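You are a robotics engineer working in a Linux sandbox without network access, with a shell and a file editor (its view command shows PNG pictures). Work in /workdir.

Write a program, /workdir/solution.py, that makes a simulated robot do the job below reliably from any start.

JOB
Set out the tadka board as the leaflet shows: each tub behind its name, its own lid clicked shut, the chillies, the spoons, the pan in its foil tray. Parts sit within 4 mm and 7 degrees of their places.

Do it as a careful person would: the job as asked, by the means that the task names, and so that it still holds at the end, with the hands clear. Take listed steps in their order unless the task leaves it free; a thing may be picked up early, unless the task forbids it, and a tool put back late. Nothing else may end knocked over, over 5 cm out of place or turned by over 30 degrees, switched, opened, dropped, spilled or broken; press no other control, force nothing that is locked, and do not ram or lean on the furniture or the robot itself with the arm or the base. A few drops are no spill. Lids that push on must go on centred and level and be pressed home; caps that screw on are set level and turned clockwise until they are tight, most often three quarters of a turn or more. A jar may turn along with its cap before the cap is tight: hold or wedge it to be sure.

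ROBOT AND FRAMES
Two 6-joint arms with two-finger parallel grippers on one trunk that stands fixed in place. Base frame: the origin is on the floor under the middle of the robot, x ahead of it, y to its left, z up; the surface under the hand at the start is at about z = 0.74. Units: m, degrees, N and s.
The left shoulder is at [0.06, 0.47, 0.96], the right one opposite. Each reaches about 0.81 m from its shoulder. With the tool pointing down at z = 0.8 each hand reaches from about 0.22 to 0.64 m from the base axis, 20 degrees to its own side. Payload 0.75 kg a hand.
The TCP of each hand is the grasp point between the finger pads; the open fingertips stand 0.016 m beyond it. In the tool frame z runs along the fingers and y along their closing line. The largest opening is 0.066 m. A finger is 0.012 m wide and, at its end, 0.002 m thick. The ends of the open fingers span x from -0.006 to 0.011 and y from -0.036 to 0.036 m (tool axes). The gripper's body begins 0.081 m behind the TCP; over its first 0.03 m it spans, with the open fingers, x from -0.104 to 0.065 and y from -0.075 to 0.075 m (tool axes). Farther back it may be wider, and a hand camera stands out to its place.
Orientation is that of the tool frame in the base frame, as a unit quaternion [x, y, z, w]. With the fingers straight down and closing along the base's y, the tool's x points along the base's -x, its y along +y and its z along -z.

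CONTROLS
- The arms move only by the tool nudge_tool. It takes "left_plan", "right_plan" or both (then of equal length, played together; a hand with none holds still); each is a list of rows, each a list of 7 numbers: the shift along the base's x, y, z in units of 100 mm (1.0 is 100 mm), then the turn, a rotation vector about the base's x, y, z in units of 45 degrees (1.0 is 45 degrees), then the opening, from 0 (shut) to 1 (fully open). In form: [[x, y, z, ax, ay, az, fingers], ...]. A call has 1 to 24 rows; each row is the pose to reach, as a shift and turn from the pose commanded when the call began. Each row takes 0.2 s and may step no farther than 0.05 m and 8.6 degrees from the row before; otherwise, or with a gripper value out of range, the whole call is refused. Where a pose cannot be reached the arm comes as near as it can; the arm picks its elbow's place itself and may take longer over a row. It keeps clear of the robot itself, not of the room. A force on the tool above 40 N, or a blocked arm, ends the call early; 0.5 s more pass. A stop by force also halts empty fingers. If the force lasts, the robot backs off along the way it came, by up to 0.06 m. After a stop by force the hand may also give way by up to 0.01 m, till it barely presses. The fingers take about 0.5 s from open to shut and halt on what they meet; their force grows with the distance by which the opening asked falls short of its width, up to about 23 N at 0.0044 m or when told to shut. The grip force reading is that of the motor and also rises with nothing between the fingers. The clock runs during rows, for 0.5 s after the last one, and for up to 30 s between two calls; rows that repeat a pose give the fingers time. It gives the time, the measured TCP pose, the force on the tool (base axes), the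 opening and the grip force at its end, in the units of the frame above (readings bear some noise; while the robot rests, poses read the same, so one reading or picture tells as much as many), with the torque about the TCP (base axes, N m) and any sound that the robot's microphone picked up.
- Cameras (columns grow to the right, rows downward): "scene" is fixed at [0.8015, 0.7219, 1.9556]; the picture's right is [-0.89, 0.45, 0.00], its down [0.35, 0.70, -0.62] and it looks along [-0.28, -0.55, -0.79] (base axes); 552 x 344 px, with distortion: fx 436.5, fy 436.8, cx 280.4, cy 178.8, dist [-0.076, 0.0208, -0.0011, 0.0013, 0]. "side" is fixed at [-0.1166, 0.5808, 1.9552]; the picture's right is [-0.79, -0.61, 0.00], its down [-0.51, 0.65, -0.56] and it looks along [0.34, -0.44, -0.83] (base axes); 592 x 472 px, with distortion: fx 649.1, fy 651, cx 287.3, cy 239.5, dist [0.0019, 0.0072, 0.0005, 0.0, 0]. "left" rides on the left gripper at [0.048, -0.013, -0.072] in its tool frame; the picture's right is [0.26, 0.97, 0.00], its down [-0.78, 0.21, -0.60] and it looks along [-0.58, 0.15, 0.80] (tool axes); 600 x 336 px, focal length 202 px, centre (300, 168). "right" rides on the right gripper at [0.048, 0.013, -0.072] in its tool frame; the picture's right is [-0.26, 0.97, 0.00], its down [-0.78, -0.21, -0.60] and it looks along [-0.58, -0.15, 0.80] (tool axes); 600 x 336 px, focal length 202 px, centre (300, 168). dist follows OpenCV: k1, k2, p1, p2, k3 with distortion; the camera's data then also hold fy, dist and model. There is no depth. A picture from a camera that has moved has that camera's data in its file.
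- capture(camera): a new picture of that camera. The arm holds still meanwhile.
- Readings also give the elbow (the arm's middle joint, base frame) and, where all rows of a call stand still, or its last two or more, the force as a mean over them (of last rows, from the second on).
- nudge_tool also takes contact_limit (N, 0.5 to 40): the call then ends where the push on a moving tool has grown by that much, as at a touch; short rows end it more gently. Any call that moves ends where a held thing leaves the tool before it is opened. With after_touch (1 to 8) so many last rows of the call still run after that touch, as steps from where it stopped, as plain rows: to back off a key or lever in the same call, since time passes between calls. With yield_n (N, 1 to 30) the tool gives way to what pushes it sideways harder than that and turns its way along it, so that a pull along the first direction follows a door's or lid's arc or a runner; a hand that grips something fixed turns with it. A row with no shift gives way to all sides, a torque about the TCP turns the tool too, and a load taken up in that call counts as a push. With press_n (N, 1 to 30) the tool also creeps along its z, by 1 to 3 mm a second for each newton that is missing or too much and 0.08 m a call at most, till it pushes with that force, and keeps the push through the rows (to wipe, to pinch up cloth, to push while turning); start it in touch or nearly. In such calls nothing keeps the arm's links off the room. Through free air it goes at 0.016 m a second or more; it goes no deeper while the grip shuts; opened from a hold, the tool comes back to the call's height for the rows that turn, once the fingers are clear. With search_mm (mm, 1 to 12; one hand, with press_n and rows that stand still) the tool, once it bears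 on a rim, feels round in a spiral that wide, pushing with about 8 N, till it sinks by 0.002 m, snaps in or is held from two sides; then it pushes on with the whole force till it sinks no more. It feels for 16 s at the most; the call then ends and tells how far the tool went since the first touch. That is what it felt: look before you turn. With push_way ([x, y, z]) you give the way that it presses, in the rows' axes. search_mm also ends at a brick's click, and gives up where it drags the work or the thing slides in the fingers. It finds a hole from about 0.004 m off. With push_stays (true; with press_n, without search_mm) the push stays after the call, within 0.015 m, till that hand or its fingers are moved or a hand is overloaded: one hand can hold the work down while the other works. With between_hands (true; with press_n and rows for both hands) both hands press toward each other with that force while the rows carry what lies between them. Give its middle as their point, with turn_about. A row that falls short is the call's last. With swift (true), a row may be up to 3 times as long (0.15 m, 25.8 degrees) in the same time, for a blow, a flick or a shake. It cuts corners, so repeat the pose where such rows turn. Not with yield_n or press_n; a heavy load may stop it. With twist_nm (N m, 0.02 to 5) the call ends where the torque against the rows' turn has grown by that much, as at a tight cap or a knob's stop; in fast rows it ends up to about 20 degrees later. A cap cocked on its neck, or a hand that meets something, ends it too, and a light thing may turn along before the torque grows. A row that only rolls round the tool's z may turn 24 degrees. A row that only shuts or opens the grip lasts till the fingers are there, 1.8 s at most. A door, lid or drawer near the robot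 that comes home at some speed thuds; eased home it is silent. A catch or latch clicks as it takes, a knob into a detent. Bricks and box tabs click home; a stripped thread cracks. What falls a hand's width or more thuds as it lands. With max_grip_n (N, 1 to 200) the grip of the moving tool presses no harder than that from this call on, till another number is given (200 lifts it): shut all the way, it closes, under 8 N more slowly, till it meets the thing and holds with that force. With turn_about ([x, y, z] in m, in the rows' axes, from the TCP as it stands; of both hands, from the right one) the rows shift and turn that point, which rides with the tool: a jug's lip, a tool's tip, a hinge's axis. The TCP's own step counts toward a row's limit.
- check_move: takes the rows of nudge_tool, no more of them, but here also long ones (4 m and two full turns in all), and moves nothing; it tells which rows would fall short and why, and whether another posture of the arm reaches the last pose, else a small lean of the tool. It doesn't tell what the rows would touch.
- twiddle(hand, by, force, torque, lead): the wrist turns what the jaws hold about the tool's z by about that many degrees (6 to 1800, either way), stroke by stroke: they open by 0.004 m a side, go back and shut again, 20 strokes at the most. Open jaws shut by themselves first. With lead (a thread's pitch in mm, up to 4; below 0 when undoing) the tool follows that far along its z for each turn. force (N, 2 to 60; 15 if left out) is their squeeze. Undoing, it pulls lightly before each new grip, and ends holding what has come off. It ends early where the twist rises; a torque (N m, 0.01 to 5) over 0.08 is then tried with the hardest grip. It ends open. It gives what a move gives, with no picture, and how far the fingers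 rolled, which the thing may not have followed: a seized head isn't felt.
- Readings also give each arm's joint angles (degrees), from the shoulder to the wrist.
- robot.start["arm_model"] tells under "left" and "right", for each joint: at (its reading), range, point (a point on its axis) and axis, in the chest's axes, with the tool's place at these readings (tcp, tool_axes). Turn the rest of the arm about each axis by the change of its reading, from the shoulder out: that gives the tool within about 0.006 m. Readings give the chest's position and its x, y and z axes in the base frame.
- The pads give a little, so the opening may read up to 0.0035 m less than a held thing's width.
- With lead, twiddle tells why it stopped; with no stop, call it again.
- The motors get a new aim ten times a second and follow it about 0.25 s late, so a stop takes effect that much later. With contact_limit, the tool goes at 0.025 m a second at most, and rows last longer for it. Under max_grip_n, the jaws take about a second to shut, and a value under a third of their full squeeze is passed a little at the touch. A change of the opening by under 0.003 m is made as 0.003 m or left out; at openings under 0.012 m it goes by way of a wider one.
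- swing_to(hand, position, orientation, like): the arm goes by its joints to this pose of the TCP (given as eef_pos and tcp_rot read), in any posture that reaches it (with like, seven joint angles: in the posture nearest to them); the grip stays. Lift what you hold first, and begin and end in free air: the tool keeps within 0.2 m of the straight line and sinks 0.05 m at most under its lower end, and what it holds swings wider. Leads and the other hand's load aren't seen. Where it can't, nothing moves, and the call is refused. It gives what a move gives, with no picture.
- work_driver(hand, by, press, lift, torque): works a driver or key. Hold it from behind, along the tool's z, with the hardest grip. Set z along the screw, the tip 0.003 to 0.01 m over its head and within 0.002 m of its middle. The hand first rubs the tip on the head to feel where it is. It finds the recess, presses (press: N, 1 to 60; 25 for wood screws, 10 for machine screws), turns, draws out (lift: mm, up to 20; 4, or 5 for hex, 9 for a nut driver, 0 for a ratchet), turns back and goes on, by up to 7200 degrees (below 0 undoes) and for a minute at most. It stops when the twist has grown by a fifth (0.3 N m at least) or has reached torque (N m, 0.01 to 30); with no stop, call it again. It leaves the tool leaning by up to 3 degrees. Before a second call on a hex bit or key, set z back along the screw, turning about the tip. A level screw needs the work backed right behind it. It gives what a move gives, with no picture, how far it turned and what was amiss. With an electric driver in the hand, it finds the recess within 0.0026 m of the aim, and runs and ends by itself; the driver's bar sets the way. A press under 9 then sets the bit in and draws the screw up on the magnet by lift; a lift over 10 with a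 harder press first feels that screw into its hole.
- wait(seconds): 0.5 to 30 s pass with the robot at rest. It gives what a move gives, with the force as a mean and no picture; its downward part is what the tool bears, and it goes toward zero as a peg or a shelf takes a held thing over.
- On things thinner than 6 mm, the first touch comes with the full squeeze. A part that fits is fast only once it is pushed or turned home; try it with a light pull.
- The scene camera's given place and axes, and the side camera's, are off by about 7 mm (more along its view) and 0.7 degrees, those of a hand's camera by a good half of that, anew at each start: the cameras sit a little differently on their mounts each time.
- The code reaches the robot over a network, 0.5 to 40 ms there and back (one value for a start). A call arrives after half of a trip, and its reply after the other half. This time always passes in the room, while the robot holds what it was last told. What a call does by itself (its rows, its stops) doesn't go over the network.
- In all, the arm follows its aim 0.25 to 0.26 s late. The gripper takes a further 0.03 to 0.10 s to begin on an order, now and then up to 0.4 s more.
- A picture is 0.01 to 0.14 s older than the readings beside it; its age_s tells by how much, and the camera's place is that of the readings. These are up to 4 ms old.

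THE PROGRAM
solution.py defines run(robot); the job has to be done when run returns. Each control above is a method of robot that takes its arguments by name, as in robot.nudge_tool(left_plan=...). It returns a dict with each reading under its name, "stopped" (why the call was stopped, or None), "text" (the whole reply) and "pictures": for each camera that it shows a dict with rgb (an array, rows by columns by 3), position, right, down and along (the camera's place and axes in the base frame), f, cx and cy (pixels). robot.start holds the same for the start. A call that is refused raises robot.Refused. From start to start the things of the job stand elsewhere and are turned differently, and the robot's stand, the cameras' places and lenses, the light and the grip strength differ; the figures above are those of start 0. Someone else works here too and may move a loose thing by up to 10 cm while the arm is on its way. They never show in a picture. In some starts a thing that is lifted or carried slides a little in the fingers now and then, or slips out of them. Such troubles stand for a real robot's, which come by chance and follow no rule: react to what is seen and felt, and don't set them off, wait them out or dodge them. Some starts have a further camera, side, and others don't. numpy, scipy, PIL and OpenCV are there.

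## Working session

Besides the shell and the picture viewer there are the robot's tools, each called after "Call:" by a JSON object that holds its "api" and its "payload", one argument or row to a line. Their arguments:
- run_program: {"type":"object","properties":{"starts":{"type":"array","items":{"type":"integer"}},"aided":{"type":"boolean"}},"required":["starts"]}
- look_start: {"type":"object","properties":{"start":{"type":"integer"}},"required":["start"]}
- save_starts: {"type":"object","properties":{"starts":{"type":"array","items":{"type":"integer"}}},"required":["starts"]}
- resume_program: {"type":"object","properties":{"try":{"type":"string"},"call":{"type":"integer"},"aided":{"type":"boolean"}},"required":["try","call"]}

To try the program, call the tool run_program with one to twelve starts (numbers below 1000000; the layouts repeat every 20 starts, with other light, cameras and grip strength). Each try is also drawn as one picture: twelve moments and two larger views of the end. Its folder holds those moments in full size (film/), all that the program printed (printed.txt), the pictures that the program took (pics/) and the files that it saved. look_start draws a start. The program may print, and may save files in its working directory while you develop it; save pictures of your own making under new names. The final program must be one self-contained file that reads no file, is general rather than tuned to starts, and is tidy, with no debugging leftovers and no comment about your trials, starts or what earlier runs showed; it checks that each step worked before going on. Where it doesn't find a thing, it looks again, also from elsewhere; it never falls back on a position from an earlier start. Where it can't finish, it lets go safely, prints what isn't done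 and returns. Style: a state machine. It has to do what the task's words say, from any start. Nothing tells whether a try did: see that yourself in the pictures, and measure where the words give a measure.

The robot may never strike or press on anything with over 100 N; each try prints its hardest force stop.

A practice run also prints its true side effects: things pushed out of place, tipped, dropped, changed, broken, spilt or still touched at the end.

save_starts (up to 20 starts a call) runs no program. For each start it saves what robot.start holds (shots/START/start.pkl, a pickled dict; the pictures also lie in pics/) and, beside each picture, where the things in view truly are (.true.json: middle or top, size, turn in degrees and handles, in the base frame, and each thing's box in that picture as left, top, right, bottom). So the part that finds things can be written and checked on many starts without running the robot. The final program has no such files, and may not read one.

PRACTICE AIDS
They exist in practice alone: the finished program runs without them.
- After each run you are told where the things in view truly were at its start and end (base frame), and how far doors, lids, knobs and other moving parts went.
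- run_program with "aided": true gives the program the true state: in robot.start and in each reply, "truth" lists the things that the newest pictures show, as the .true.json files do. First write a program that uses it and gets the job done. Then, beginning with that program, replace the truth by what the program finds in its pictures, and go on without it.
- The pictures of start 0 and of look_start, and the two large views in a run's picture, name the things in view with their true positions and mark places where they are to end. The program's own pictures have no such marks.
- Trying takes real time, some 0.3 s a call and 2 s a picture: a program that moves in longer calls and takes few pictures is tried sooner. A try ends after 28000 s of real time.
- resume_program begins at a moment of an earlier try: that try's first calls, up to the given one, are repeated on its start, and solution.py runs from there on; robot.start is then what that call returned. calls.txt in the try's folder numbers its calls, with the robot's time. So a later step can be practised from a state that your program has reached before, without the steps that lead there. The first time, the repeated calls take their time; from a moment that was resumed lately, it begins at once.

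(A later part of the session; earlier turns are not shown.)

```bash
cd /workdir && cat dev/util.py; ls runs tools
```

```text
import sys,os,glob,json,pickle,subprocess,time
subprocess.run([sys.executable,'/workdir/dev/build.py'])
sys.path.insert(0,'/workdir/dev')
from lib import *
np.set_printoptions(precision=2,suppress=True,linewidth=170)
def shot(s): return pickle.load(open(f'/workdir/shots/{s}/start.pkl','rb'))
def shot_truth(s): return json.load(open(f'/workdir/shots/{s}/pics/000_scene.true.json'))['things']
def cam_pose(c): return pose(c['position'],Rotation.from_matrix(np.array([c['right'],c['down'],c['along']]).T).as_matrix())
def read_pose(h,r): return pose(r[h+'_eef_pos'],Rotation.from_quat(r[h+'_tcp_rot']).as_matrix())
def board_truth(t):
    b=[x for x in t if 'board' in x['name']][0]; return pose([*b['centre'][:2],0.766],rot_z(b['yaw']*DEG))
def captures(run):
    """yields (file, camera name, picture, last readings, truth) for each capture of a run"""
    L=pickle.load(open(f'/workdir/runs/{run}/log.pkl','rb')); fs=[f for f in sorted(glob.glob(f'/workdir/runs/{run}/pics/*.png'),key=lambda f:int(os.path.basename(f).split('_')[0])) if not os.path.basename(f).startswith('000_')]
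    last=L[0][2]; k=0
    for n,a,r in L[1:]:
        if 'left_eef_pos' in r: last=r
        if n=='capture':
            c=a['camera']; p=dict(r['pictures'][c]); f=fs[k]; k+=1; assert c in f,(f,c)
            p['rgb']=cv2.imread(f)[...,::-1].copy(); yield os.path.basename(f)[:-4],c,p,last,r.get('truth')
def save(n,im): cv2.imwrite(f'/workdir/view/{n}.png',np.ascontiguousarray(np.clip(im,0,255).astype(np.uint8)[...,::-1]))
def canvas(view,k=1.5,gamma=1.0):
    im=(255*(view.rgb/255)**gamma).astype(np.uint8); return cv2.resize(im,None,fx=k,fy=k,interpolation=cv2.INTER_CUBIC)
def dots(im,uv,k=1.5,col=(0,255,0),r=1):
    for u in np.atleast_2d(uv): cv2.circle(im,tuple(np.rint((u+.5)*k-.5).astype(int).tolist()),r,col,-1)
def text(im,t,y=14): cv2.putText(im,t,(3,y),0,.45,(0,0,0),3); cv2.putText(im,t,(3,y),0,.45,(255,255,0),1)
def sheet(n,ims,cols):
    H=max(i.shape[0] for i in ims);W=max(i.shape[1] for i in ims)
    ims=[cv2.copyMakeBorder(i,0,H-i.shape[0],0,W-i.shape[1],0) for i in ims]
    while len(ims)%cols: ims.append(np.zeros_like(ims[0]))
    save(n,np.vstack([np.hstack(ims[i:i+cols]) for i in range(0,len(ims),cols)]))
def readq(h,r):
    a=np.radians(r[h+'_joint angles'])[[0,1,3,4,5,6]]
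    return a*[-1,1,1,-1,1,-1] if h=='left' else a
def plot(series,w=300,h=200,title='',ylim=None,marks=True):
    im=np.full((h,w,3),255,np.uint8); cols=[(0,0,255),(255,0,0),(0,160,0),(200,120,0),(150,0,200),(0,0,0)]
    series=[np.c_[np.arange(len(s)),s] if np.ndim(s)==1 else np.array(s) for s in series]; a=np.vstack(series); lo,hi=a.min(0),a.max(0)+1e-9
    if ylim: lo[1],hi[1]=ylim
    for s,c in zip(series,cols):
        p=np.rint(((s-lo)/(hi-lo)*[1,-1]+[0,1])*[w-10,h-24]+[5,18]).astype(np.int32)
        if marks!='only': cv2.polylines(im,[p],False,c)
        if marks:
            for u in p: cv2.circle(im,tuple(u.tolist()),1,c,-1)
    cv2.putText(im,f'{title} [{lo[1]:.2f},{hi[1]:.2f}]',(3,12),0,.4,(0,0,0)); cv2.rectangle(im,(0,0),(w-1,h-1),(180,180,180)); return im
def load_cal(run):
    rec,state,cov,mounts=pickle.load(open(f'/workdir/runs/{run}/rec.pkl','rb'))
    cal=Calibration.__new__(Calibration); cal.state,cal.covariance,cal.mounts=state,cov,mounts; return rec,cal
def refine_shape(items,x0,sd,reaches=(8,6,4,3,2,1.5),thr=.04,quiet=False):
    """items(x) -> list of (view, outline in world, keep-mask or None). Gauss-Newton on edge offsets."""
    x=np.array(x0,float); sd=np.array(sd,float)
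    for reach in reaches:
        base=items(x); J=[];r=[];A=[]
        for v,o,k in base:
            off,ac=find_edges(v,o,reach); ok=np.isfinite(off)&v.shows(v.project(o.points))&(True if k is None else k); A.append((ok,ac,v.project(o.points))); r.append(off[ok])
        r=np.concatenate(r)
        for i in range(len(x)):
            d=np.zeros(len(x)); d[i]=sd[i]*1e-3+1e-12
            J.append(np.concatenate([(((v.project(o.points)-p)*ac).sum(1))[ok] for (v,o,_),(ok,ac,p) in zip(items(x+d),A)])/1e-3)
        J=np.array(J).T; u=(x-x0)/sd; s=np.zeros(len(x)); sc=max(.4,reach/4)
        for _ in range(6):
            e=r-J@s; W=J.T/(1+(e/sc)**2)/(4*sc*sc); H=W@J+np.eye(len(x)); s=np.linalg.solve(H,W@r-u)
        x=x+s*sd
    if not quiet: print('n',len(r),'median |e|',np.median(abs(e)).round(3),'in .8',(abs(e)<.8).mean().round(2))
    return x,np.sqrt(np.diag(np.linalg.inv(H)))*sd
def views(run,tag=None):
    rec,cal=load_cal(run); out=[]
    for r,c in zip(rec,captures(run)):
        if tag is None or r[0]==tag:
            v=View(c[2],cal.camera(r[1],r[2])); v.tool=cal.tool(r[1],r[2]); v.name=c[0]; v.truth=c[4]; cover_fingers(v,v.tool,r[3]); out.append(v)
    return out
def upright(im): return np.ascontiguousarray(im[::-1,::-1])
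def closeup(v,p,size,px=400,gamma=.8,up=UP):
    """a virtual camera aimed at p; returns the picture and a function that projects into it"""
    p=np.array(p,float); z=unit(p-v.eye); x=unit(np.cross(z,up)); y=np.cross(z,x); f=px*norm(p-v.eye)/size; R=np.array([x,y,z]).T
    g=(np.stack(np.meshgrid(np.arange(px),np.arange(px)),-1)-px/2)/f; P=v.eye+np.concatenate([g,np.ones((px,px,1))],-1)@R.T
    im=(255*(v.sample(v.rgb,v.project(P),cv2.INTER_CUBIC,cv2.BORDER_CONSTANT).clip(0,255)/255)**gamma).astype(np.uint8)
    def proj(Q): l=(np.asarray(Q)-v.eye)@R; return l[...,:2]/l[...,2:]*f+px/2
    return im,proj
def planeview(v,T,x0,x1,y0,y1,k=4,gamma=.8,grid=10):
    """the picture laid on the xy plane of T (mm), y up"""
    X,Y=np.meshgrid(np.arange(x0*k,x1*k)/k,np.arange(y1*k,y0*k,-1)/k); P=apply(T,np.stack([X,Y,0*X],-1)*MM)
    im=(255*(np.clip(v.sample(v.rgb,v.project(P),cv2.INTER_CUBIC,cv2.BORDER_CONSTANT),0,255)/255)**gamma).astype(np.uint8)
    if grid:
        o=im.copy()
        for t in range(-400,400,grid):
            c=(255,0,0) if t%50==0 else (0,200,0); cv2.line(o,(int((t-x0)*k),0),(int((t-x0)*k),9999),c); cv2.line(o,(0,int((y1-t)*k)),(9999,int((y1-t)*k)),c)
        im=cv2.addWeighted(im,.75,o,.25,0)
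        for t in range(-400,400,50): cv2.putText(im,str(t),(int((t-x0)*k),12),0,.4,(0,0,255)); cv2.putText(im,str(t),(2,int((y1-t)*k)),0,.4,(0,0,255))
    return im
COL=dict(ghee='yellow',hing='green',cumin='red',mustard='black',garlic='white',turmeric='blue')
def make(name):
    if 'tub' in name: return Tub(name,COL[name.split()[0]])
    if 'lid' in name: return Lid(name,name.split()[0])
    if 'chilli' in name: return Chilli(name)
    if 'spoon' in name: return Spoon(name,*dict(large=(129.7,20.7,15),medium=(117.6,14.4,10.3),small=(106.2,9,6))[name.split()[0]])
    if 'foil' in name: return Foil(name)
    if 'pan' in name: return Pan(name)
def truth_pose(t):
    c=np.array(t['centre']); R=rot_z(t['yaw']*DEG); n=t['name']
    if 'spoon' in n:
        if t['tilt']>45: R=R@rot_x(-t['tilt']*DEG)
        return pose(c-R@[0,t['size'][1]/2-.001,t['size'][2]/2],R)
    return pose(c-R@[.0475 if 'pan' in n else 0,0,t['size'][2]/2],R)
def overlay(v,th,place,size,px=300,solids=()):
    c=apply(place,np.vstack(th.clouds).mean(0) if not isinstance(th,Pan) else [.04,0,.03]); im,proj=closeup(v,c,size,px)
    o=th.shape(apply(inverse(place),v.eye)).placed(place); o=o[v.sees(o.points,solids)]
    if len(o):
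        off,_=find_edges(v,o,1.5)
        for p,e in zip(proj(o.points),off): cv2.circle(im,tuple(np.rint(p).astype(int).tolist()),1,(0,255,0) if abs(e)<.9 else (255,0,255),-1)
    return im
def fit_shape(items,x0,sd,reaches=(6,4,3,2,1.5),thr=.04):
    """items(x) -> list of (view, outline in world); counts may vary with x"""
    x=np.array(x0,float); x0=x.copy(); sd=np.array(sd,float)
    for reach in reaches:
        M=[]
        for v,o in items(x):
            o=o[v.sees(o.points)]; off,ac=find_edges(v,o,reach); ok=np.isfinite(off); M.append((v.project(o.points)+off[:,None]*ac)[ok])
        def res(x):
            r=[]
            for (v,o),m in zip(items(x),M):
                if not len(m): continue
                p,n=v.normals(o); j=((m[:,None]-p)**2).sum(-1).argmin(1); r.append(((m-p[j])*n[j]).sum(1))
            return np.concatenate(r)
        r=res(x); J=np.array([np.clip(res(x-d)-res(x+d),-1,1)/.1 for d in np.diag(sd*.05)]).T
        u=(x-x0)/sd; s=np.zeros(len(x)); sc=max(.4,reach/4)
        for _ in range(6):
            e=r-J@s; W=J.T/(1+(e/sc)**2)/(4*sc*sc); H=W@J+np.eye(len(x)); s=np.linalg.solve(H,W@r-u)
        x=x+s*sd
    print('n',len(r),'median |e|',np.median(abs(e)).round(3),'in .9',(abs(e)<.9).mean().round(2))
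    return x,np.sqrt(np.diag(np.linalg.inv(H)))*sd
def seen_as(v,shape,place): return (v,shape(apply(inverse(place),v.eye)).placed(place))
def near_views(V,p,d,n=9): return sorted([v for v in V if v.shows(v.project(p)) and norm(v.eye-p)<d],key=lambda v:norm(v.eye-p))[:n]
runs:
002_start15
003_start0
004_start0
005_start0
006_start20
006_start44
007_start20
008_start20
009_start20
009_start35
010_start10
010_start13
010_start14
010_start15
010_start17
010_start19
010_start29
010_start6

tools:
kin.py
mont.py
rect.py
sheet.py
```

View /workdir/start0/pics/000_side.png

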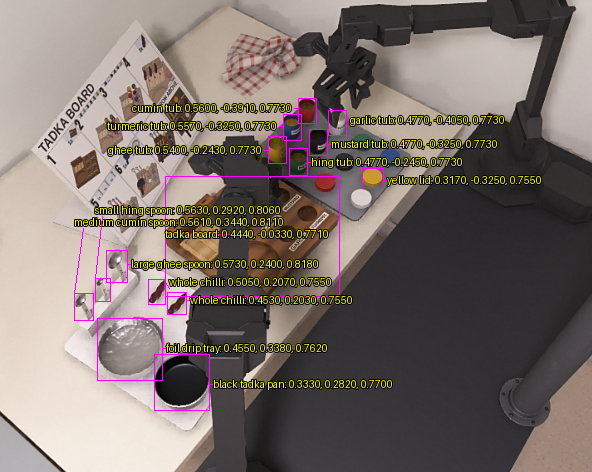

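```bash
cd /workdir && git mv 2>/dev/null; mv src/27_gripper.py src/24_gripper.py && python3 - <<'E'
import re
p='/workdir/src/24_gripper.py'; s=open(p).read()
s=s.replace('''def finger_outline(width):''','''def lattice(xs, ys, zs):
    """All points with these coordinates, given in mm."""
    return np.array(list(itertools.product(xs, ys, zs))) * MM


def gripper_points(width):
    """Points all over the gripper, and the room that each needs round it."""
    sections = []
    for depth in (0, 4, 9, 15, 22, 30, 39, 50, 62, 75):
        xs = np.linspace(-0.4 - 0.36 * depth, 8.9 + (0.19 if depth < 50 else 0.28) * depth, 3 + depth // 20)
        sections.append(lattice(xs, (0.1 * depth - 0.7, min(25, 0.8 + 0.46 * depth)), [16.3 - depth]))
        sections[-1][:, 2] -= (8.9 * MM - sections[-1][:, 0]) * 0.21 * (depth == 0)
    points = np.vstack([*on_fingers(np.vstack(sections), width),
                        lattice((-20, 0, 20), np.linspace(-75, 75, 9), (-73, -98)),
                        lattice((35, 50, 65), (-28, -9, 9, 28), (-68, -92)),
                        lattice((-110, -83, -55), np.linspace(-45, 45, 5), (-92, -140)),
                        lattice((-35, 0, 35), (-35, 0, 35), (-130, -170, -210))])
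    return points, 1 * MM + 0.08 * (FINGERTIP[2] - points[:, 2])


def pinch(point, heading, lean, depth=0.0):
    """The tool's pose with the point between its fingers, this deep behind their tips."""
    rotation = tool_rotation(heading, lean)
    return pose(point - rotation @ (FINGERTIP - depth * UP), rotation)


def finger_outline(width):''')
open(p,'w').write(s)
p='/workdir/src/26_things.py'; s=open(p).read()
s=s.replace('''def block(xs, ys, zs):
    """The corners of a box, from its bounds in mm."""
    return np.array(list(itertools.product(xs, ys, zs))) * MM


''','').replace('block(','lattice(')
open(p,'w').write(s)
E
python3 - <<'E'
import sys; sys.path.insert(0,'/workdir/dev')
from util import *
for s in (0,10,15):
    print(s)
    for t in shot_truth(s): print('  ',t['name'],np.round(t['centre'],3),np.round(t['size'],3),t['yaw'],t.get('tilt'), [k for k in t if k not in('name','centre','size','yaw','tilt','box')])
    if s==0: print(shot_truth(s)[0]); print(json.load(open(f'/workdir/shots/{s}/pics/000_scene.true.json')).keys())
    break
L=pickle.load(open('/workdir/runs/010_start6/log.pkl','rb'))
print([ (k,v) for k,v in L[1][2].items() if k not in('truth','pictures','text')]); print(L[1][2]['text'])
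E
```

```text
0
   tadka board [ 0.44 -0.03  0.77] [0.29 0.26 0.06] -92.0 0 ['foot_top_z']
   ghee tub [ 0.54 -0.24  0.77] [0.04 0.04 0.05] -62.0 0 ['foot_top_z']
   hing tub [ 0.48 -0.24  0.77] [0.04 0.04 0.05] -90.0 0 ['foot_top_z']
   cumin tub [ 0.56 -0.39  0.77] [0.04 0.04 0.05] 8.0 0 ['foot_top_z']
   mustard tub [ 0.48 -0.33  0.77] [0.04 0.04 0.05] -90.0 0 ['foot_top_z']
   garlic tub [ 0.48 -0.41  0.77] [0.04 0.04 0.05] -90.0 0 ['foot_top_z']
   turmeric tub [ 0.56 -0.33  0.77] [0.04 0.04 0.05] -90.0 0 ['foot_top_z']
   large ghee spoon [0.57 0.24 0.82] [0.04 0.01 0.13] -85.0 2 ['foot_top_z']
   medium cumin spoon [0.56 0.34 0.81] [0.03 0.01 0.12] -85.0 2 ['foot_top_z']
   small hing spoon [0.56 0.29 0.81] [0.02 0.01 0.11] -85.0 1 ['foot_top_z']
   foil drip tray [0.46 0.34 0.76] [0.12 0.12 0.03] -85.0 0 ['foot_top_z']
   black tadka pan [0.33 0.28 0.77] [0.2  0.11 0.04] -77.0 0 ['foot_top_z', 'handles']
   whole chilli [0.4  0.2  0.76] [0.06 0.02 0.01] -94.0 0 ['foot_top_z']
   whole chilli [0.45 0.2  0.76] [0.06 0.02 0.01] -85.0 0 ['foot_top_z']
   whole chilli [0.51 0.21 0.76] [0.06 0.02 0.01] -76.0 0 ['foot_top_z']
   yellow lid [ 0.32 -0.33  0.76] [0.05 0.05 0.01] 90.0 0 ['foot_top_z']
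{'name': 'tadka board', 'centre': [0.444, -0.033, 0.771], 'size': [0.29, 0.26, 0.062], 'yaw': -92.0, 'tilt': 0, 'foot_top_z': [0.74, 0.802], 'box': [220, 159, 327, 254]}
dict_keys(['time_s', 'things'])
[('stopped', None), ('time', 3.6), ('left_eef_pos', [0.2962, 0.3986, 1.0507]), ('left_tcp_rot', [0.171, 0.985, 0.001, 0.005]), ('left_contact_force', [2.7, 0.0, 0.7]), ('left_ft_torque', [0.07, 0.06, -0.01]), ('left_gripper_width', 0.066), ('left_grip_force', 0.0), ('left_joint angles', [17.0, -21.6, 0.0, 113.6, -0.2, 87.5, -2.7]), ('left_elbow', [0.007, 0.4861, 1.2609]), ('right_eef_pos', [0.3437, -0.2373, 1.0958]), ('right_tcp_rot', [-0.001, 1.0, -0.004, -0.004]), ('right_contact_force', [0.5, 0.5, 0.0]), ('right_ft_torque', [-0.04, 0.05, -0.01]), ('right_gripper_width', 0.066), ('right_grip_force', 0.1), ('right_joint angles', [39.4, 2.3, 0.0, 80.3, 0.0, 98.0, 39.3]), ('right_elbow', [0.115, -0.424, 1.257]), ("left joints allow a turn about the tool's z of", [170.0, -170.0]), ('chest position', [-0.0, 0.0, 0.9597]), ('chest axes', [[1.0, 0.0, 0.0], [0.0, 1.0, 0.0], [0.0, 0.0, 1.0]])]
time: 3.6
left_eef_pos: [0.2962, 0.3986, 1.0507]
left_tcp_rot: [0.171, 0.985, 0.001, 0.005]
left_contact_force: [2.7, 0.0, 0.7]
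left_ft_torque: [0.07, 0.06, -0.01]
left_gripper_width: 0.066
left_grip_force: 0.0
left_joint angles: [17.0, -21.6, 0.0, 113.6, -0.2, 87.5, -2.7]
left_elbow: [0.007, 0.4861, 1.2609]
right_eef_pos: [0.3437, -0.2373, 1.0958]
right_tcp_rot: [-0.001, 1.0, -0.004, -0.004]
right_contact_force: [0.5, 0.5, 0.0]
right_ft_torque: [-0.04, 0.05, -0.01]
right_gripper_width: 0.066
right_grip_force: 0.1
right_joint angles: [39.4, 2.3, 0.0, 80.3, 0.0, 98.0, 39.3]
right_elbow: [0.115, -0.424, 1.257]
left joints allow a turn about the tool's z of: [170.0, -170.0]
chest position: [-0.0, 0.0, 0.9597]
chest axes: [[1.0, 0.0, 0.0], [0.0, 1.0, 0.0], [0.0, 0.0, 1.0]]
```

```bash
cd /workdir && python3 - <<'E'
p='/workdir/src/26_things.py'; s=open(p).read()
s=s.replace('''@dataclass
class Rest:''','''def pinches(point, headings, leans, depth=0.0):
    """Grasps of a point, each with a cost for leaning; headings and leans are in degrees."""
    return [(pinch(np.array(point) * MM, heading * DEG, lean * DEG, depth * MM), ((lean - 12) / 70) ** 2)
            for heading in headings for lean in leans]


ALL_ROUND = range(0, 360, 15)
LEANS = (-30, -15, 0, 10, 20, 30, 40)


@dataclass
class Rest:''')
s=s.replace('''    least_share = 0.5

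    def __init__(self, name):
        self.name = name
        self.place = None
''','''    least_share = 0.5
    grasps = ()
    girth, gape, squeeze = 0.0, 0.0, 12.0

    def __init__(self, name, goal=None):
        self.name, self.goal = name, goal
        self.place = None
''')
s=s.replace('''(20.75, 47.7)),)

    def __init__(self, name, colour):
        super().__init__(name)
''','''(20.75, 47.7)),)
    grasps = pinches((0, 0, 31), ALL_ROUND, LEANS, 6)
    girth, gape, squeeze = 41.5 * MM, 52 * MM, 12.0

    def __init__(self, name, colour):
        super().__init__(name, pose((*WELLS[colour], -HOLE_DEPTH)))
''')
s=s.replace('''(22.5, 12.8)),)

    def __init__(self, name, colour):
        super().__init__(name)
''','''(22.5, 12.8)),)
    grasps = pinches((0, 0, 5), ALL_ROUND, LEANS)
    girth, gape, squeeze = 47.4 * MM, 58 * MM, 10.0

    def __init__(self, name, colour):
        super().__init__(name, pose((*WELLS[colour], 37 * MM - HOLE_DEPTH)))
''')
s=s.replace('''(30, 2.8, 0.9, 0.4)))
''','''(30, 2.8, 0.9, 0.4)))
    grasps = pinches((-10, 0, 4.5), (0, 180), LEANS)
    girth, gape, squeeze = 19 * MM, 32 * MM, 4.0
''')
s=s.replace('''    def __init__(self, name, length, radius, depth):
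''','''    grasps = [(pinch(np.array([0, 0, height]) * MM, math.pi / 2, lean * DEG, 4 * MM), ((lean - 40) / 70) ** 2)
              for height in (52, 62) for lean in (30, 40, 50, 60)]
    girth, gape, squeeze = 10 * MM, 26 * MM, 20.0

    def __init__(self, name, slot, length, radius, depth):
''').replace('''        super().__init__(name)

    def shape(self, eye):
        outline = Outline(Paint(contrast''','''        super().__init__(name, pose((slot, SLOT_Y, 4 * MM)))

    def shape(self, eye):
        outline = Outline(Paint(contrast''').replace("rotation=rot_z(math.pi)))\n\n    grasps","rotation=rot_z(math.pi)))\n    grasps")
s=s.replace('''    clouds = (rings((60.5, 0), (60.5, 27)),)
''','''    clouds = (rings((60.5, 0), (60.5, 27)),)
    grasps = [(pose(rotation=rot_z(turn * DEG)) @ grasp, cost) for turn in ALL_ROUND
              for grasp, cost in pinches((60, 0, 18), (-90, 90), LEANS)]
    girth, gape, squeeze = 1 * MM, 12 * MM, 4.0
''')
s=s.replace('''(33, 41))]))
''','''(33, 41))]))
    grasps = pinches((80, 0, 35), (0, 180), LEANS, 3)
    girth, gape, squeeze = 20.4 * MM, 36 * MM, 30.0
''')
open(p,'w').write(s)
p='/workdir/src/25_board.py'; s=open(p).read()
s=s.replace('WELL_RADIUS = 0.0224\n','WELL_RADIUS = 0.0224\nHOLE_DEPTH = 0.013\n'); open(p,'w').write(s)
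p='/workdir/dev/util.py'; s=open(p).read()
s=s.replace("dict(large=(129.7,20.7,15),medium=(117.6,14.4,10.3),small=(106.2,9,6))","dict(large=(SLOTS[0],129.7,20.7,15),medium=(SLOTS[1],117.6,14.4,10.3),small=(SLOTS[2],106.2,9,6))"); open(p,'w').write(s)
E
cat > src/50_plan.py <<'E'


# ----------------------------------------------------------------------------------------------
# Planning: which hand takes a thing by which grasp, and along which way it goes.
# ----------------------------------------------------------------------------------------------
STANDOFF = 0.05
LEAST_SLACK = 7 * DEG


def backed(tools, distance):
    return tools @ pose(-distance * UP)


def raised(tools, height):
    return pose(height * UP) @ tools


def room_at(tools, points, needs, solids):
    """For each tool pose, the least spare room between these points of the tool and the solids."""
    world = points @ np.swapaxes(tools[:, :3, :3], 1, 2) + tools[:, None, :3, 3]
    room = (world[..., 2] - TABLE - needs).min(1) + SUPPORT_BONUS
    low, high = world.min((0, 1)), world.max((0, 1))
    for solid in solids:
        centre = solid.place[:3, 3]
        if norm(np.clip(centre, low, high) - centre) < norm(solid.size) + 0.03:
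            room = np.minimum(room, (solid.distance(world) - needs).min(1) + SUPPORT_BONUS * solid.support)
    return room


def ease(arm, thing, place, solids):
    """For each grasp of the thing at this place, from 0 (impossible) to 1, how easy it is."""
    tools = place @ np.array([grasp for grasp, _ in thing.grasps])
    stages = np.array([tools, raised(tools, 0.03), backed(tools, 0.02), backed(tools, STANDOFF), raised(tools, 0.07)])
    freedom = slack(arm.joints(stages)).min(0)
    scores = np.zeros(len(tools))
    able = np.flatnonzero((freedom > LEAST_SLACK) & (tools[:, 2, 2] < -0.45))
    if len(able):
        room = room_at(stages[:3, able].reshape(-1, 4, 4), *gripper_points(thing.gape), solids).reshape(3, -1).min(0)
        scores[able] = np.clip(0.3 + room / (10 * MM), 0, 1) * (room > 0) * np.minimum(1, freedom[able] / (25 * DEG))
    return scores * [math.exp(-cost) for _, cost in thing.grasps]


def route(arm, target, solids, load=None):
    """The corners of the lowest clear way to the target, or None. load: points carried by the tool."""
    points, needs = gripper_points(max(arm.opening, arm.width))
    if load is not None:
        points, needs = np.vstack([points, load]), np.r_[needs, np.full(len(load), 2 * MM)]
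    start = arm.tool
    for height in min(start[2, 3], target[2, 3]) + np.arange(0, 0.24, 0.012):
        first, last = (raised(tool, max(0.0, height - tool[2, 3])) for tool in (start, target))
        middle = between(arm.hand, first, last, 0.5)
        outward = (middle[:3, 3] - shoulder(arm.hand)) * (1, 1, 0)
        detours = [[shifted(middle, unit(outward) * step)] for step in (0.05, -0.05, 0.1, -0.1, 0.16, -0.16)]
        for detour in [[], *detours]:
            corners = [first, *detour, last, target]
            if arm.can_follow(steps_along(arm.hand, [start, *corners], 0.03)):
                level = np.array([first, *steps_along(arm.hand, corners[:-1], 0.02)])
                if room_at(level, points, needs, [solid.plain for solid in solids]).min() > 8 * MM:
                    return [corner for before, corner in zip([start, *corners], corners)
                            if not np.allclose(before, corner)] or [target]
                break
    return None
E
python3 - <<'E'
p='/workdir/src/50_plan.py'; s=open(p).read()
s=s.replace('''def room_at(tools, points, needs, solids):
    """For each tool pose, the least spare room between these points of the tool and the solids."""
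    world = points @ np.swapaxes(tools[:, :3, :3], 1, 2) + tools[:, None, :3, 3]
    room = (world[..., 2] - TABLE - needs).min(1) + SUPPORT_BONUS
    low, high = world.min((0, 1)), world.max((0, 1))
    for solid in solids:
        centre = solid.place[:3, 3]
        if norm(np.clip(centre, low, high) - centre) < norm(solid.size) + 0.03:
            room = np.minimum(room, (solid.distance(world) - needs).min(1) + SUPPORT_BONUS * solid.support)
    return room
''','''def room_at(tools, points, needs, solids):
    """For each tool pose, the least spare room between these points of the tool and the solids."""
    world = points @ np.swapaxes(tools[:, :3, :3], 1, 2) + tools[:, None, :3, 3]
    low, high = world.min((0, 1)), world.max((0, 1))
    near = [solid for solid in solids
            if norm(np.clip(solid.place[:3, 3], low, high) - solid.place[:3, 3]) < norm(solid.size) + 0.03]
    return (clearance(world, near) - needs).min(1)
''')
s=s.replace('''def ease(arm, thing, place, solids):''','''def ease(arm, thing, place, supports, solids):''')
s=s.replace('''        room = room_at(stages[:3, able].reshape(-1, 4, 4), *gripper_points(thing.gape), solids).reshape(3, -1).min(0)
        scores[able] = np.clip(0.3 + room / (10 * MM), 0, 1) * (room > 0) * np.minimum(1, freedom[able] / (25 * DEG))
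''','''        gripper = gripper_points(thing.gape)
        room = room_at(stages[:3, able].reshape(-1, 4, 4), *gripper, solids).reshape(3, -1).min(0)
        clear = (room > 0) & (room_at(tools[able], *gripper, supports) > 0)
        scores[able] = clear * np.minimum(1, 0.3 + room / (10 * MM)) * np.minimum(1, freedom[able] / (25 * DEG))
''').replace("[solid.plain for solid in solids]","solids")
open(p,'w').write(s)
E
cat > exp/common.py <<'E'
def T(x,y,z,az,l): return pose([x,y,z],tool_rotation(az*DEG,l*DEG))
COL=dict(ghee='yellow',hing='green',cumin='red',mustard='black',garlic='white',turmeric='blue')
def make(name):
    if 'tub' in name: return Tub(name,COL[name.split()[0]])
    if 'lid' in name: return Lid(name,name.split()[0])
    if 'chilli' in name: return Chilli(name)
    if 'spoon' in name: return Spoon(name,*dict(large=(SLOTS[0],129.7,20.7,15),medium=(SLOTS[1],117.6,14.4,10.3),small=(SLOTS[2],106.2,9,6))[name.split()[0]])
    if 'foil' in name: return Foil(name,pose((*RECESS,-HOLE_DEPTH)))
    if 'pan' in name: return Pan(name,pose((*RECESS,1*MM-HOLE_DEPTH),rot_z(-math.pi/2)))
def truth_pose(t):
    c=np.array(t['centre']); R=rot_z(t['yaw']*DEG); n=t['name']
    if 'spoon' in n:
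        if t['tilt']>45: R=R@rot_x(-t['tilt']*DEG)
        return pose(c-R@[0,t['size'][1]/2-.001,t['size'][2]/2],R)
    return pose(c-R@[.0475 if 'pan' in n else 0,0,t['size'][2]/2],R)
def fmt(tw): return f"{(tw[:3]/DEG).round(1)}deg {(tw[3:]/MM).round(1)}mm"
class Lab:
    def __init__(s,robot):
        np.set_printoptions(precision=1,suppress=True,linewidth=170)
        s.robot=Rec(robot); s.cal=Calibration(robot.start); s.arms={h:Arm(s.robot,h,s.cal) for h in SIDES}; s.rec=[]; s.f=open('log.txt','w')
        b=[t for t in robot.start['truth'] if 'board' in t['name']][0]
        s.cal.loosen_board(0,pose([*b['centre'][:2],BOARD_TOP],rot_z(b['yaw']*DEG))); s.things=[]; s.board=Board('board')
        for t in robot.start['truth']:
            th=make(t['name'])
            if th: th.place=truth_pose(t); s.things.append(th)
        for th,x in zip([t for t in s.things if isinstance(t,Chilli)],GROOVES): th.goal=pose((x,GROOVE_Y,0),rot_z(math.pi/2))
        s.supports=[Solid(pose([.5,0,0]),(1,2,TABLE))]+[Solid(pose([.45,y,TABLE]),(.5,.25,.009)) for y in(-.33,.3)]
    def log(s,*a): print(*a,file=s.f,flush=True)
    def get(s,n): return [t for t in s.things if n in t.name][0]
    def solids(s,*but):
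        s.board.place=s.cal.board
        return [x for t in s.things if t not in but for x in t.solids()]+s.board.solids()[2:]
    def ground(s): s.board.place=s.cal.board; return s.supports+s.board.solids()[:1]
    def learn(s,a,q,v,solids=()):
        cal=s.cal; D=cal.doubt(a.hand,q) if len(cal.sightings)>1 or s.rec[8:] else spread(3*DEG,10*MM)
        fit=fit_outline([v],board_shape,cal.board,D*2+spread(1*DEG,4*MM),centre=v.eye,search=30,tries=3,solids=solids)
        if fit.share>.65 and fit.seen>120: cal.learn(a.hand,q,v,fit); v.camera=cal.camera(a.hand,q)
        return fit
    def see(s,a,tag=''):
        v=a.picture(); s.rec.append((tag,a.hand,a.q.copy(),a.width)); cover_fingers(v,a.tool,a.width); s.n=len(s.rec)
        v.fit=s.learn(a,a.q,v,s.solids()[:-1]); return v
    def calibrate(s,hands=('right','left')):
        bx,by=s.cal.board[:2,3]
        for h in hands:
            sg=-SIDES[h]; o='left' if h=='right' else 'right'
            a=s.arms[h]; s.park(s.arms[o]); P=[]
            for x,y,z,az,l in((.36,-.10,1.0,20,10),(.42,-.08,.94,80,15),(.40,-.14,.93,-20,30),(.46,-.10,.93,45,25)):
                t=T(x+bx-.47,by+y*sg,z,az*sg,l)
                while slack(a.joints(t))<8*DEG: t=shifted(t,.01*unit((shoulder(h)-t[:3,3])*[1,1,0]))
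                a.move(t,stride=.04); P.append((a.q,s.robot.capture(camera=h)['pictures'][h])); s.rec.append(('cal',h,a.q.copy(),a.width))
            v,f=fit_fingers([p for q,p in P],s.cal.mounts[h]); s.cal.learn(h,a.q,v,f,True)
            for q,p in P:
                v=View(p,s.cal.camera(h,q)); cover_fingers(v,s.cal.tool(h,q),FULL_OPENING); f=s.learn(a,q,v); s.log('cal',h,f.seen,round(f.share,2))
    def park(s,a):
        sg=SIDES[a.hand]; t=T(.30,.40*sg,1.05,-20*sg,0)
        if norm(a.tool[:3,3]-t[:3,3])>.02: a.move(raised(a.tool,.04),t,stride=.04)
    def go(s,a,t,th=None,load=None):
        c=route(a,t,s.solids(*([th] if load is not None else []))+s.ground(),load)
        if c is None: raise RuntimeError('no route')
        r=a.move(*c); 
        if r: s.log('STOP',r)
    def plan(s,th,goal,hands=SIDES,but=()):
        best=(0,)
        for h in hands:
            a=s.arms[h]; e=ease(a,th,th.place,s.ground(),s.solids(th))
            for k in range(0,360,30) if isinstance(th,(Lid,Foil)) else [0]:
                g=goal@pose(rotation=rot_z(k*DEG)); f=e*ease(a,th,g,s.ground(),s.solids(th,*but))
                if f.max()>best[0]: best=(f.max(),a,th.grasps[f.argmax()][0],k)
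        if not best[0]: raise RuntimeError('no plan '+th.name)
        s.log('plan',th.name,round(best[0],2),best[1].hand,'head',round(heading_of(best[1].hand,th.place@best[2])/DEG),'lean',round(180-tilt_of(best[2])/DEG)); return best[1:]
    def state(s,a,tag,target=None):
        r=a.reply; s.log(f"  {tag} #{len(s.robot.log)-1} t{r['time']:.0f} w{a.width/MM:.1f} g{r[a.hand+'_grip_force']} F{a.force}",'' if target is None else fmt(twist_between(target,a.tool)),r['stopped'] or '',*[l for l in r['text'].split('\n') if not l.startswith(('left','right','chest','time'))][:3])
    def truth(s,a,th,place):
        c=[truth_pose(t) for t in a.reply.get('truth',[]) if t['name']==th.name]
        return fmt(twist_between(min(c,key=lambda p:norm(p[:3,3]-place[:3,3])),place)) if c else '-'
    def pick(s,a,th,g):
        s.park(s.arms['left' if a.hand=='right' else 'right'])
        a.opening=FULL_OPENING; s.go(a,backed(th.place@g,STANDOFF)); v=s.see(a,'hover '+th.name)
        f=fit_thing(th,th.place,[v],s.solids(th),search=20); s.log(f' hover pic{s.n} seen {f.seen} share {f.share:.2f}',fmt(twist_between(th.place,f.place)))
        th.place=levelled(f.place,th.place[2,3]); t=th.place@g
        a.opening=th.gape; a.move(backed(t,.02)); a.settle(backed(t,.02)); a.move(t,stride=.01); s.state(a,'down',t); s.see(a,'down')
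        a.set_opening(0,rows=3,max_grip_n=th.squeeze); s.state(a,'shut',t); s.held=inverse(a.tool)@th.place; s.see(a,'shut')
        a.move(raised(t,.04),stride=.015); s.state(a,'up',raised(t,.04)); s.inhand(a,th)
    def inhand(s,a,th):
        th.place=a.tool@s.held; v=s.see(a,'held '+th.name); R=np.kron(np.eye(2),a.tool[:3,:3])
        f=fit_outline([v],th.shape,a.tool@s.held,R@spread(np.array([2,5,2])*DEG,np.array([3,1.5,3])*MM)@R.T,a.tool[:3,3],12,tries=3)
        s.log(f' held pic{s.n} seen {f.seen} share {f.share:.2f}',fmt(R.T@twist_between(a.tool@s.held,f.place)),'board',v.fit.seen,round(v.fit.share,2))
        if f.share>.5: s.held=inverse(a.tool)@f.place
    def bring(s,a,th,k,h):
        tool=lambda h: raised(s.cal.board@th.goal@pose(rotation=rot_z(k*DEG)),h)@inverse(s.held)
        s.go(a,tool(h+.015),th,apply(s.held,np.vstack(th.clouds)[::4])); s.inhand(a,th); a.move(tool(h),stride=.01); a.settle(tool(h)); s.state(a,'above',tool(h)); s.inhand(a,th); a.settle(tool(h)); return tool
    def leave(s,a,th,gape=None):
        th.place=a.tool@s.held; a.set_opening(gape or th.gape,rows=2); s.state(a,'open'); s.see(a,'open'); a.move(backed(a.tool,.02),backed(a.tool,STANDOFF),stride=.015); s.cal.loosen_board(.5*MM); a.set_opening(FULL_OPENING); s.state(a,'back'); s.check(a,th)
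    def check(s,a,th):
        v=s.see(a,'after '+th.name); f=fit_thing(th,th.place,[v],s.solids(th),search=10); s.log(f' after pic{s.n} seen {f.seen} share {f.share:.2f} vs goal',fmt(twist_between(th.goal,inverse(s.cal.board)@f.place)))
    def done(s):
        pickle.dump((s.rec,s.cal.state,s.cal.covariance,s.cal.mounts),open('rec.pkl','wb')); s.robot.dump()
E
cat > /tmp/e.py <<'E'
def run(robot):
    L=Lab(robot)
    try:
        L.calibrate(('right',))
        th=L.get('ghee tub'); a,g,k=L.plan(th,L.cal.board@th.goal,['right']); L.pick(a,th,g); tool=L.bring(a,th,k,.017)
        a.move(tool(.006),stride=.006,free=False); L.state(a,'in',tool(0)); a.move(tool(-.002),stride=.006,free=False); L.state(a,'floor',tool(0)); L.leave(a,th); tub=th
        th=L.get('yellow lid'); a,g,k=L.plan(th,L.cal.board@th.goal,['right'],[tub]); L.pick(a,th,g); tool=L.bring(a,th,k,.015)
        for h in (8,4,0,-4):
            a.move(tool(h*MM),stride=.006,free=False); L.state(a,f'lid {h}',tool(0)); L.see(a,'lid')
        L.leave(a,th)
        top=apply(L.cal.board@th.goal,[0,0,.0128]); t=pinch(top,heading_of('right',a.tool),math.pi-tilt_of(a.tool))
        a.opening=.02; a.move(raised(t,.03)); a.move(raised(t,.01),stride=.01); a.settle(raised(t,.01)); L.state(a,'over',t)
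        for h in range(4,-30,-4):
            a.move(raised(t,h*MM),stride=.006,free=False); L.state(a,f'press {h}',t); L.see(a,'press')
            if 'click' in a.reply['text']: break
        a.move(raised(t,.03),stride=.01); a.opening=FULL_OPENING; a.move(backed(t,.06)); L.check(a,th); L.park(a)
    finally: L.done()
E
cat exp/common.py /tmp/e.py > exp/m1.py && python3 dev/build.py exp/m1.py && python3 -c "import solution"
```

```text
(no output)
```

Call:
{"api": "run_program", "payload": {
  "starts": [0],
  "aided": true
}}

```text
start 0: the program ran to its end; ended at 95 s after 100 calls; force stops 0; side effects: none; picture: runs/011_start0/film.png
truly, at the start (base frame, m): tadka board middle [0.444, -0.033, 0.771], turned -92.0 degrees; ghee tub middle [0.54, -0.243, 0.773], turned -62.0 degrees; hing tub middle [0.477, -0.245, 0.773], turned -90.0 degrees; cumin tub middle [0.56, -0.391, 0.773], turned 8.0 degrees; mustard tub middle [0.477, -0.325, 0.773], turned -90.0 degrees; garlic tub middle [0.477, -0.405, 0.773], turned -90.0 degrees; turmeric tub middle [0.557, -0.325, 0.773], turned -90.0 degrees; large ghee spoon middle [0.573, 0.24, 0.818], turned -85.0 degrees; medium cumin spoon middle [0.561, 0.344, 0.811], turned -85.0 degrees; small hing spoon middle [0.563, 0.292, 0.806], turned -85.0 degrees; foil drip tray middle [0.455, 0.338, 0.762], turned -85.0 degrees; black tadka pan middle [0.333, 0.282, 0.77], turned -77.0 degrees; whole chilli middle [0.401, 0.198, 0.755], turned -94.0 degrees; whole chilli middle [0.453, 0.203, 0.755], turned -85.0 degrees; whole chilli middle [0.505, 0.207, 0.755], turned -76.0 degrees; yellow lid middle [0.317, -0.325, 0.755], turned 90.0 degrees
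truly, at the end (base frame, m): tadka board middle [0.444, -0.033, 0.771], turned -92.0 degrees; ghee tub middle [0.536, -0.072, 0.776], turned -93.0 degrees; hing tub middle [0.477, -0.245, 0.773], turned -90.0 degrees; cumin tub middle [0.56, -0.391, 0.773], turned 8.0 degrees; mustard tub middle [0.477, -0.325, 0.773], turned -90.0 degrees; garlic tub middle [0.477, -0.405, 0.773], turned -90.0 degrees; turmeric tub middle [0.557, -0.325, 0.773], turned -90.0 degrees; large ghee spoon middle [0.573, 0.24, 0.818], turned -85.0 degrees; medium cumin spoon middle [0.561, 0.344, 0.811], turned -85.0 degrees; small hing spoon middle [0.563, 0.292, 0.806], turned -85.0 degrees; foil drip tray middle [0.455, 0.338, 0.762], turned -85.0 degrees; black tadka pan middle [0.333, 0.282, 0.77], turned -77.0 degrees; whole chilli middle [0.401, 0.198, 0.755], turned -94.0 degrees; whole chilli middle [0.453, 0.203, 0.755], turned -85.0 degrees; whole chilli middle [0.505, 0.207, 0.755], turned -76.0 degrees; yellow lid middle [0.536, -0.072, 0.797], turned 2.0 degrees
```

```bash
cd /workdir && cat runs/011_start0/log.txt
```

```text
cal right 675 0.95
cal right 652 0.98
cal right 261 0.98
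cal right 526 0.97
plan ghee tub 0.41 right head 43 lean 20
 hover pic5 seen 57 share 0.95 [-0. -0. -0.]deg [-3.1  7.  -0.7]mm
  down #16 t23 w52.1 g0.0 F[-3.8 -1.2  1.6] [ 0.1 -0.1 -0.1]deg [ 1.8  0.2 -0.1]mm 
  shut #18 t25 w40.9 g11.0 F[-3.3 -1.5  0.9] [ 0.3 -0.1 -0.1]deg [ 2.4  2.2 -0. ]mm 
  up #20 t26 w40.9 g11.5 F[ 1.3  1.2 -3.3] [ 0.1 -0.2 -0. ]deg [ 1.3 -0.9  0.2]mm 
 held pic8 seen 44 share 0.93 [-0.2 -0.8  0.1]deg [-0.6 -0.1  0.1]mm board 124 0.99
 held pic9 seen 43 share 0.93 [ 0.5 -0.1 -0.3]deg [ 0.5 -0.4 -0.6]mm board 158 0.99
  above #28 t33 w40.9 g11.3 F[ 3.1  3.3 -0.7] [ 0.2 -0.2  0.1]deg [1.6 0.6 1.3]mm 
 held pic10 seen 44 share 0.91 [ 0.3 -1.  -0. ]deg [-0.3  0.   0.1]mm board 150 0.99
  in #34 t37 w40.9 g10.9 F[0.7 0.2 1. ] [-0.2  0.3 -0.3]deg [-0.5 -0.9  5.3]mm 
  floor #35 t38 w40.9 g10.9 F[-0.6 -0.1  4.6] [ 0.1 -0.2 -0.2]deg [ 0.4 -0.   0. ]mm 
  open #36 t39 w51.8 g0.0 F[-1.1 -1.3  2. ]  
  back #39 t42 w65.8 g0.1 F[ 5.9  5.4 -1.4]  
 after pic12 seen 56 share 0.68 vs goal [ 0.2  0.1 -0.2]deg [-0.8  2.3 -2.7]mm
plan yellow lid 0.76 right head 105 lean 30
 hover pic13 seen 57 share 0.81 [ 0.  0. -0.]deg [-2.7  3.7  1.6]mm
  down #48 t52 w58.2 g0.1 F[1.9 0.1 0.7] [ 0.1  0.1 -0.3]deg [-0.4  0.3 -0.8]mm 
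  shut #50 t54 w46.2 g8.5 F[ 0.3 -0.3  2.1] [ 0.  -0.  -0.2]deg [-0.2  0.5 -1.4]mm 
  up #52 t55 w46.2 g8.3 F[ 1.   0.4 -3.4] [ 0.1 -1.  -0.1]deg [ 2.1 -0.7  3.8]mm 
 held pic16 seen 41 share 1.00 [ 1.3 -0.7 -0.8]deg [-1.2 -0.3 -0.6]mm board 215 0.92
 held pic17 seen 41 share 0.85 [-0.6 -0.1  0.1]deg [0.3 0.6 0.7]mm board 188 0.98
  above #57 t61 w46.2 g8.7 F[-1.8 -2.4 -2.5] [-0.   0.1  0.2]deg [ 0.2 -0.  -1. ]mm 
 held pic18 seen 39 share 0.92 [-0.3  1.7  0.2]deg [-0.1 -0.2 -0.6]mm board 175 0.97
  lid 8 #62 t64 w46.2 g8.2 F[0.9 0.7 1.7] [-0.2 -0.2  0. ]deg [-0.3  0.2  9.3]mm 
  lid 4 #64 t65 w46.2 g7.8 F[0.1 0.9 0.9] [ 0.1 -0.3  0.2]deg [-0.3  0.7  6.5]mm 
  lid 0 #66 t66 w46.2 g8.5 F[-1.8 -1.1  1.8] [ 0.3 -0.3  0. ]deg [0.7 1.2 3.1]mm 
  lid -4 #68 t67 w46.2 g8.6 F[0.8 0.7 4.2] [ 0.2 -1.  -0.1]deg [1.3 0.9 1.8]mm 
  open #70 t68 w58.2 g0.0 F[-0.2 -0.1  1.7]  
  back #73 t71 w66.1 g0.1 F[ 4.   4.6 -2.2]  
 after pic24 seen 57 share 0.88 vs goal [ 0.9 -0.6 89.9]deg [-0.8 -0.8  2.5]mm
  over #78 t75 w20.2 g0.0 F[-4.2 -4.2  0.2] [-0.2  0.  -0.1]deg [-0.4  0.  11.2]mm 
  press 4 #79 t76 w20.2 g0.1 F[1.4 1.1 1.4] [ 0.1 -0.3 -0.2]deg [0.5 0.  6.1]mm 
  press 0 #81 t78 w20.2 g0.1 F[0.7 0.7 2.9] [ 0.5 -0.4 -0.3]deg [0.6 1.  4.8]mm 
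  press -4 #83 t79 w20.4 g0.5 F[-6.2 -4.7  6.3] [ 0.4 -0.8  0.3]deg [2.  2.2 4.5]mm 
  press -8 #85 t80 w20.4 g0.1 F[-4.5 -4.  12.1] [ 0.7 -1.   0.1]deg [2.6 2.6 4.3]mm 
  press -12 #87 t82 w20.7 g0.8 F[-4.4 -2.3 14.8] [ 1.  -1.3  0. ]deg [3.1 3.2 3.3]mm  heard: snap
  press -16 #89 t83 w20.7 g1.0 F[-11.2 -10.8  19.2] [ 0.9 -1.5  0.4]deg [3.6 4.3 3.1]mm 
  press -20 #91 t85 w20.7 g0.9 F[-8.3 -7.7 21.2] [ 1.1 -2.   0.2]deg [4.5 4.8 3. ]mm 
  press -24 #93 t87 w20.7 g1.3 F[-12.   -9.9  22.3] [ 1.3 -2.2  0.5]deg [5.2 5.3 3.1]mm 
  press -28 #95 t89 w21.0 g1.8 F[-13.4 -11.2  25.2] [ 1.6 -2.5  0.7]deg [6.4 6.3 3.1]mm 
 after pic34 seen 58 share 0.90 vs goal [ 0.9 -0.6 90. ]deg [-1.   0.5  0.5]mm
```

```bash
cd /workdir && cat >> dev/util.py <<'E'
def pics(run,ns,name='p',cols=3,k=1.0,gamma=.8,crop=None):
    C=list(captures(run)); ims=[]
    for n in ns:
        im=upright((255*(C[n-1][2]['rgb']/255)**gamma).astype(np.uint8))
        if crop: im=im[crop[1]:crop[3],crop[0]:crop[2]]
        im=cv2.resize(im,None,fx=k,fy=k,interpolation=cv2.INTER_CUBIC); text(im,str(n)); ims.append(im)
    sheet(name,ims,cols)
E
python3 -c "
import sys; sys.path.insert(0,'dev')
from util import *
pics('011_start0',[5,7,10,12,13,18,22,24,34],crop=(100,40,500,336),k=1.1)
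L=pickle.load(open('runs/011_start0/log.pkl','rb')); print({k:v for k,v in L[87][2].items() if k not in('truth','text') and 'left' not in k})
"
```

```text
{'stopped': None, 'time': 81.7, 'right_eef_pos': [0.5314, -0.0661, 0.8226], 'right_tcp_rot': [-0.13, 0.947, 0.027, 0.291], 'right_contact_force': [-4.4, -2.3, 14.8], 'right_ft_torque': [-0.28, 0.13, -0.12], 'right_gripper_width': 0.0207, 'right_grip_force': 0.8, 'right_joint angles': [46.3, 46.1, 0.0, 71.0, -30.2, 37.4, 50.7], 'right_elbow': [0.2378, -0.2838, 1.1249], "right joints allow a turn about the tool's z of": [120.0, -220.0], 'chest position': [-0.0003, 0.0001, 0.9599], 'chest axes': [[1.0, 0.0, 0.0004], [0.0, 1.0, 0.0001], [-0.0004, -0.0001, 1.0]], 'heard': 'snap', 'pictures': {}}
```

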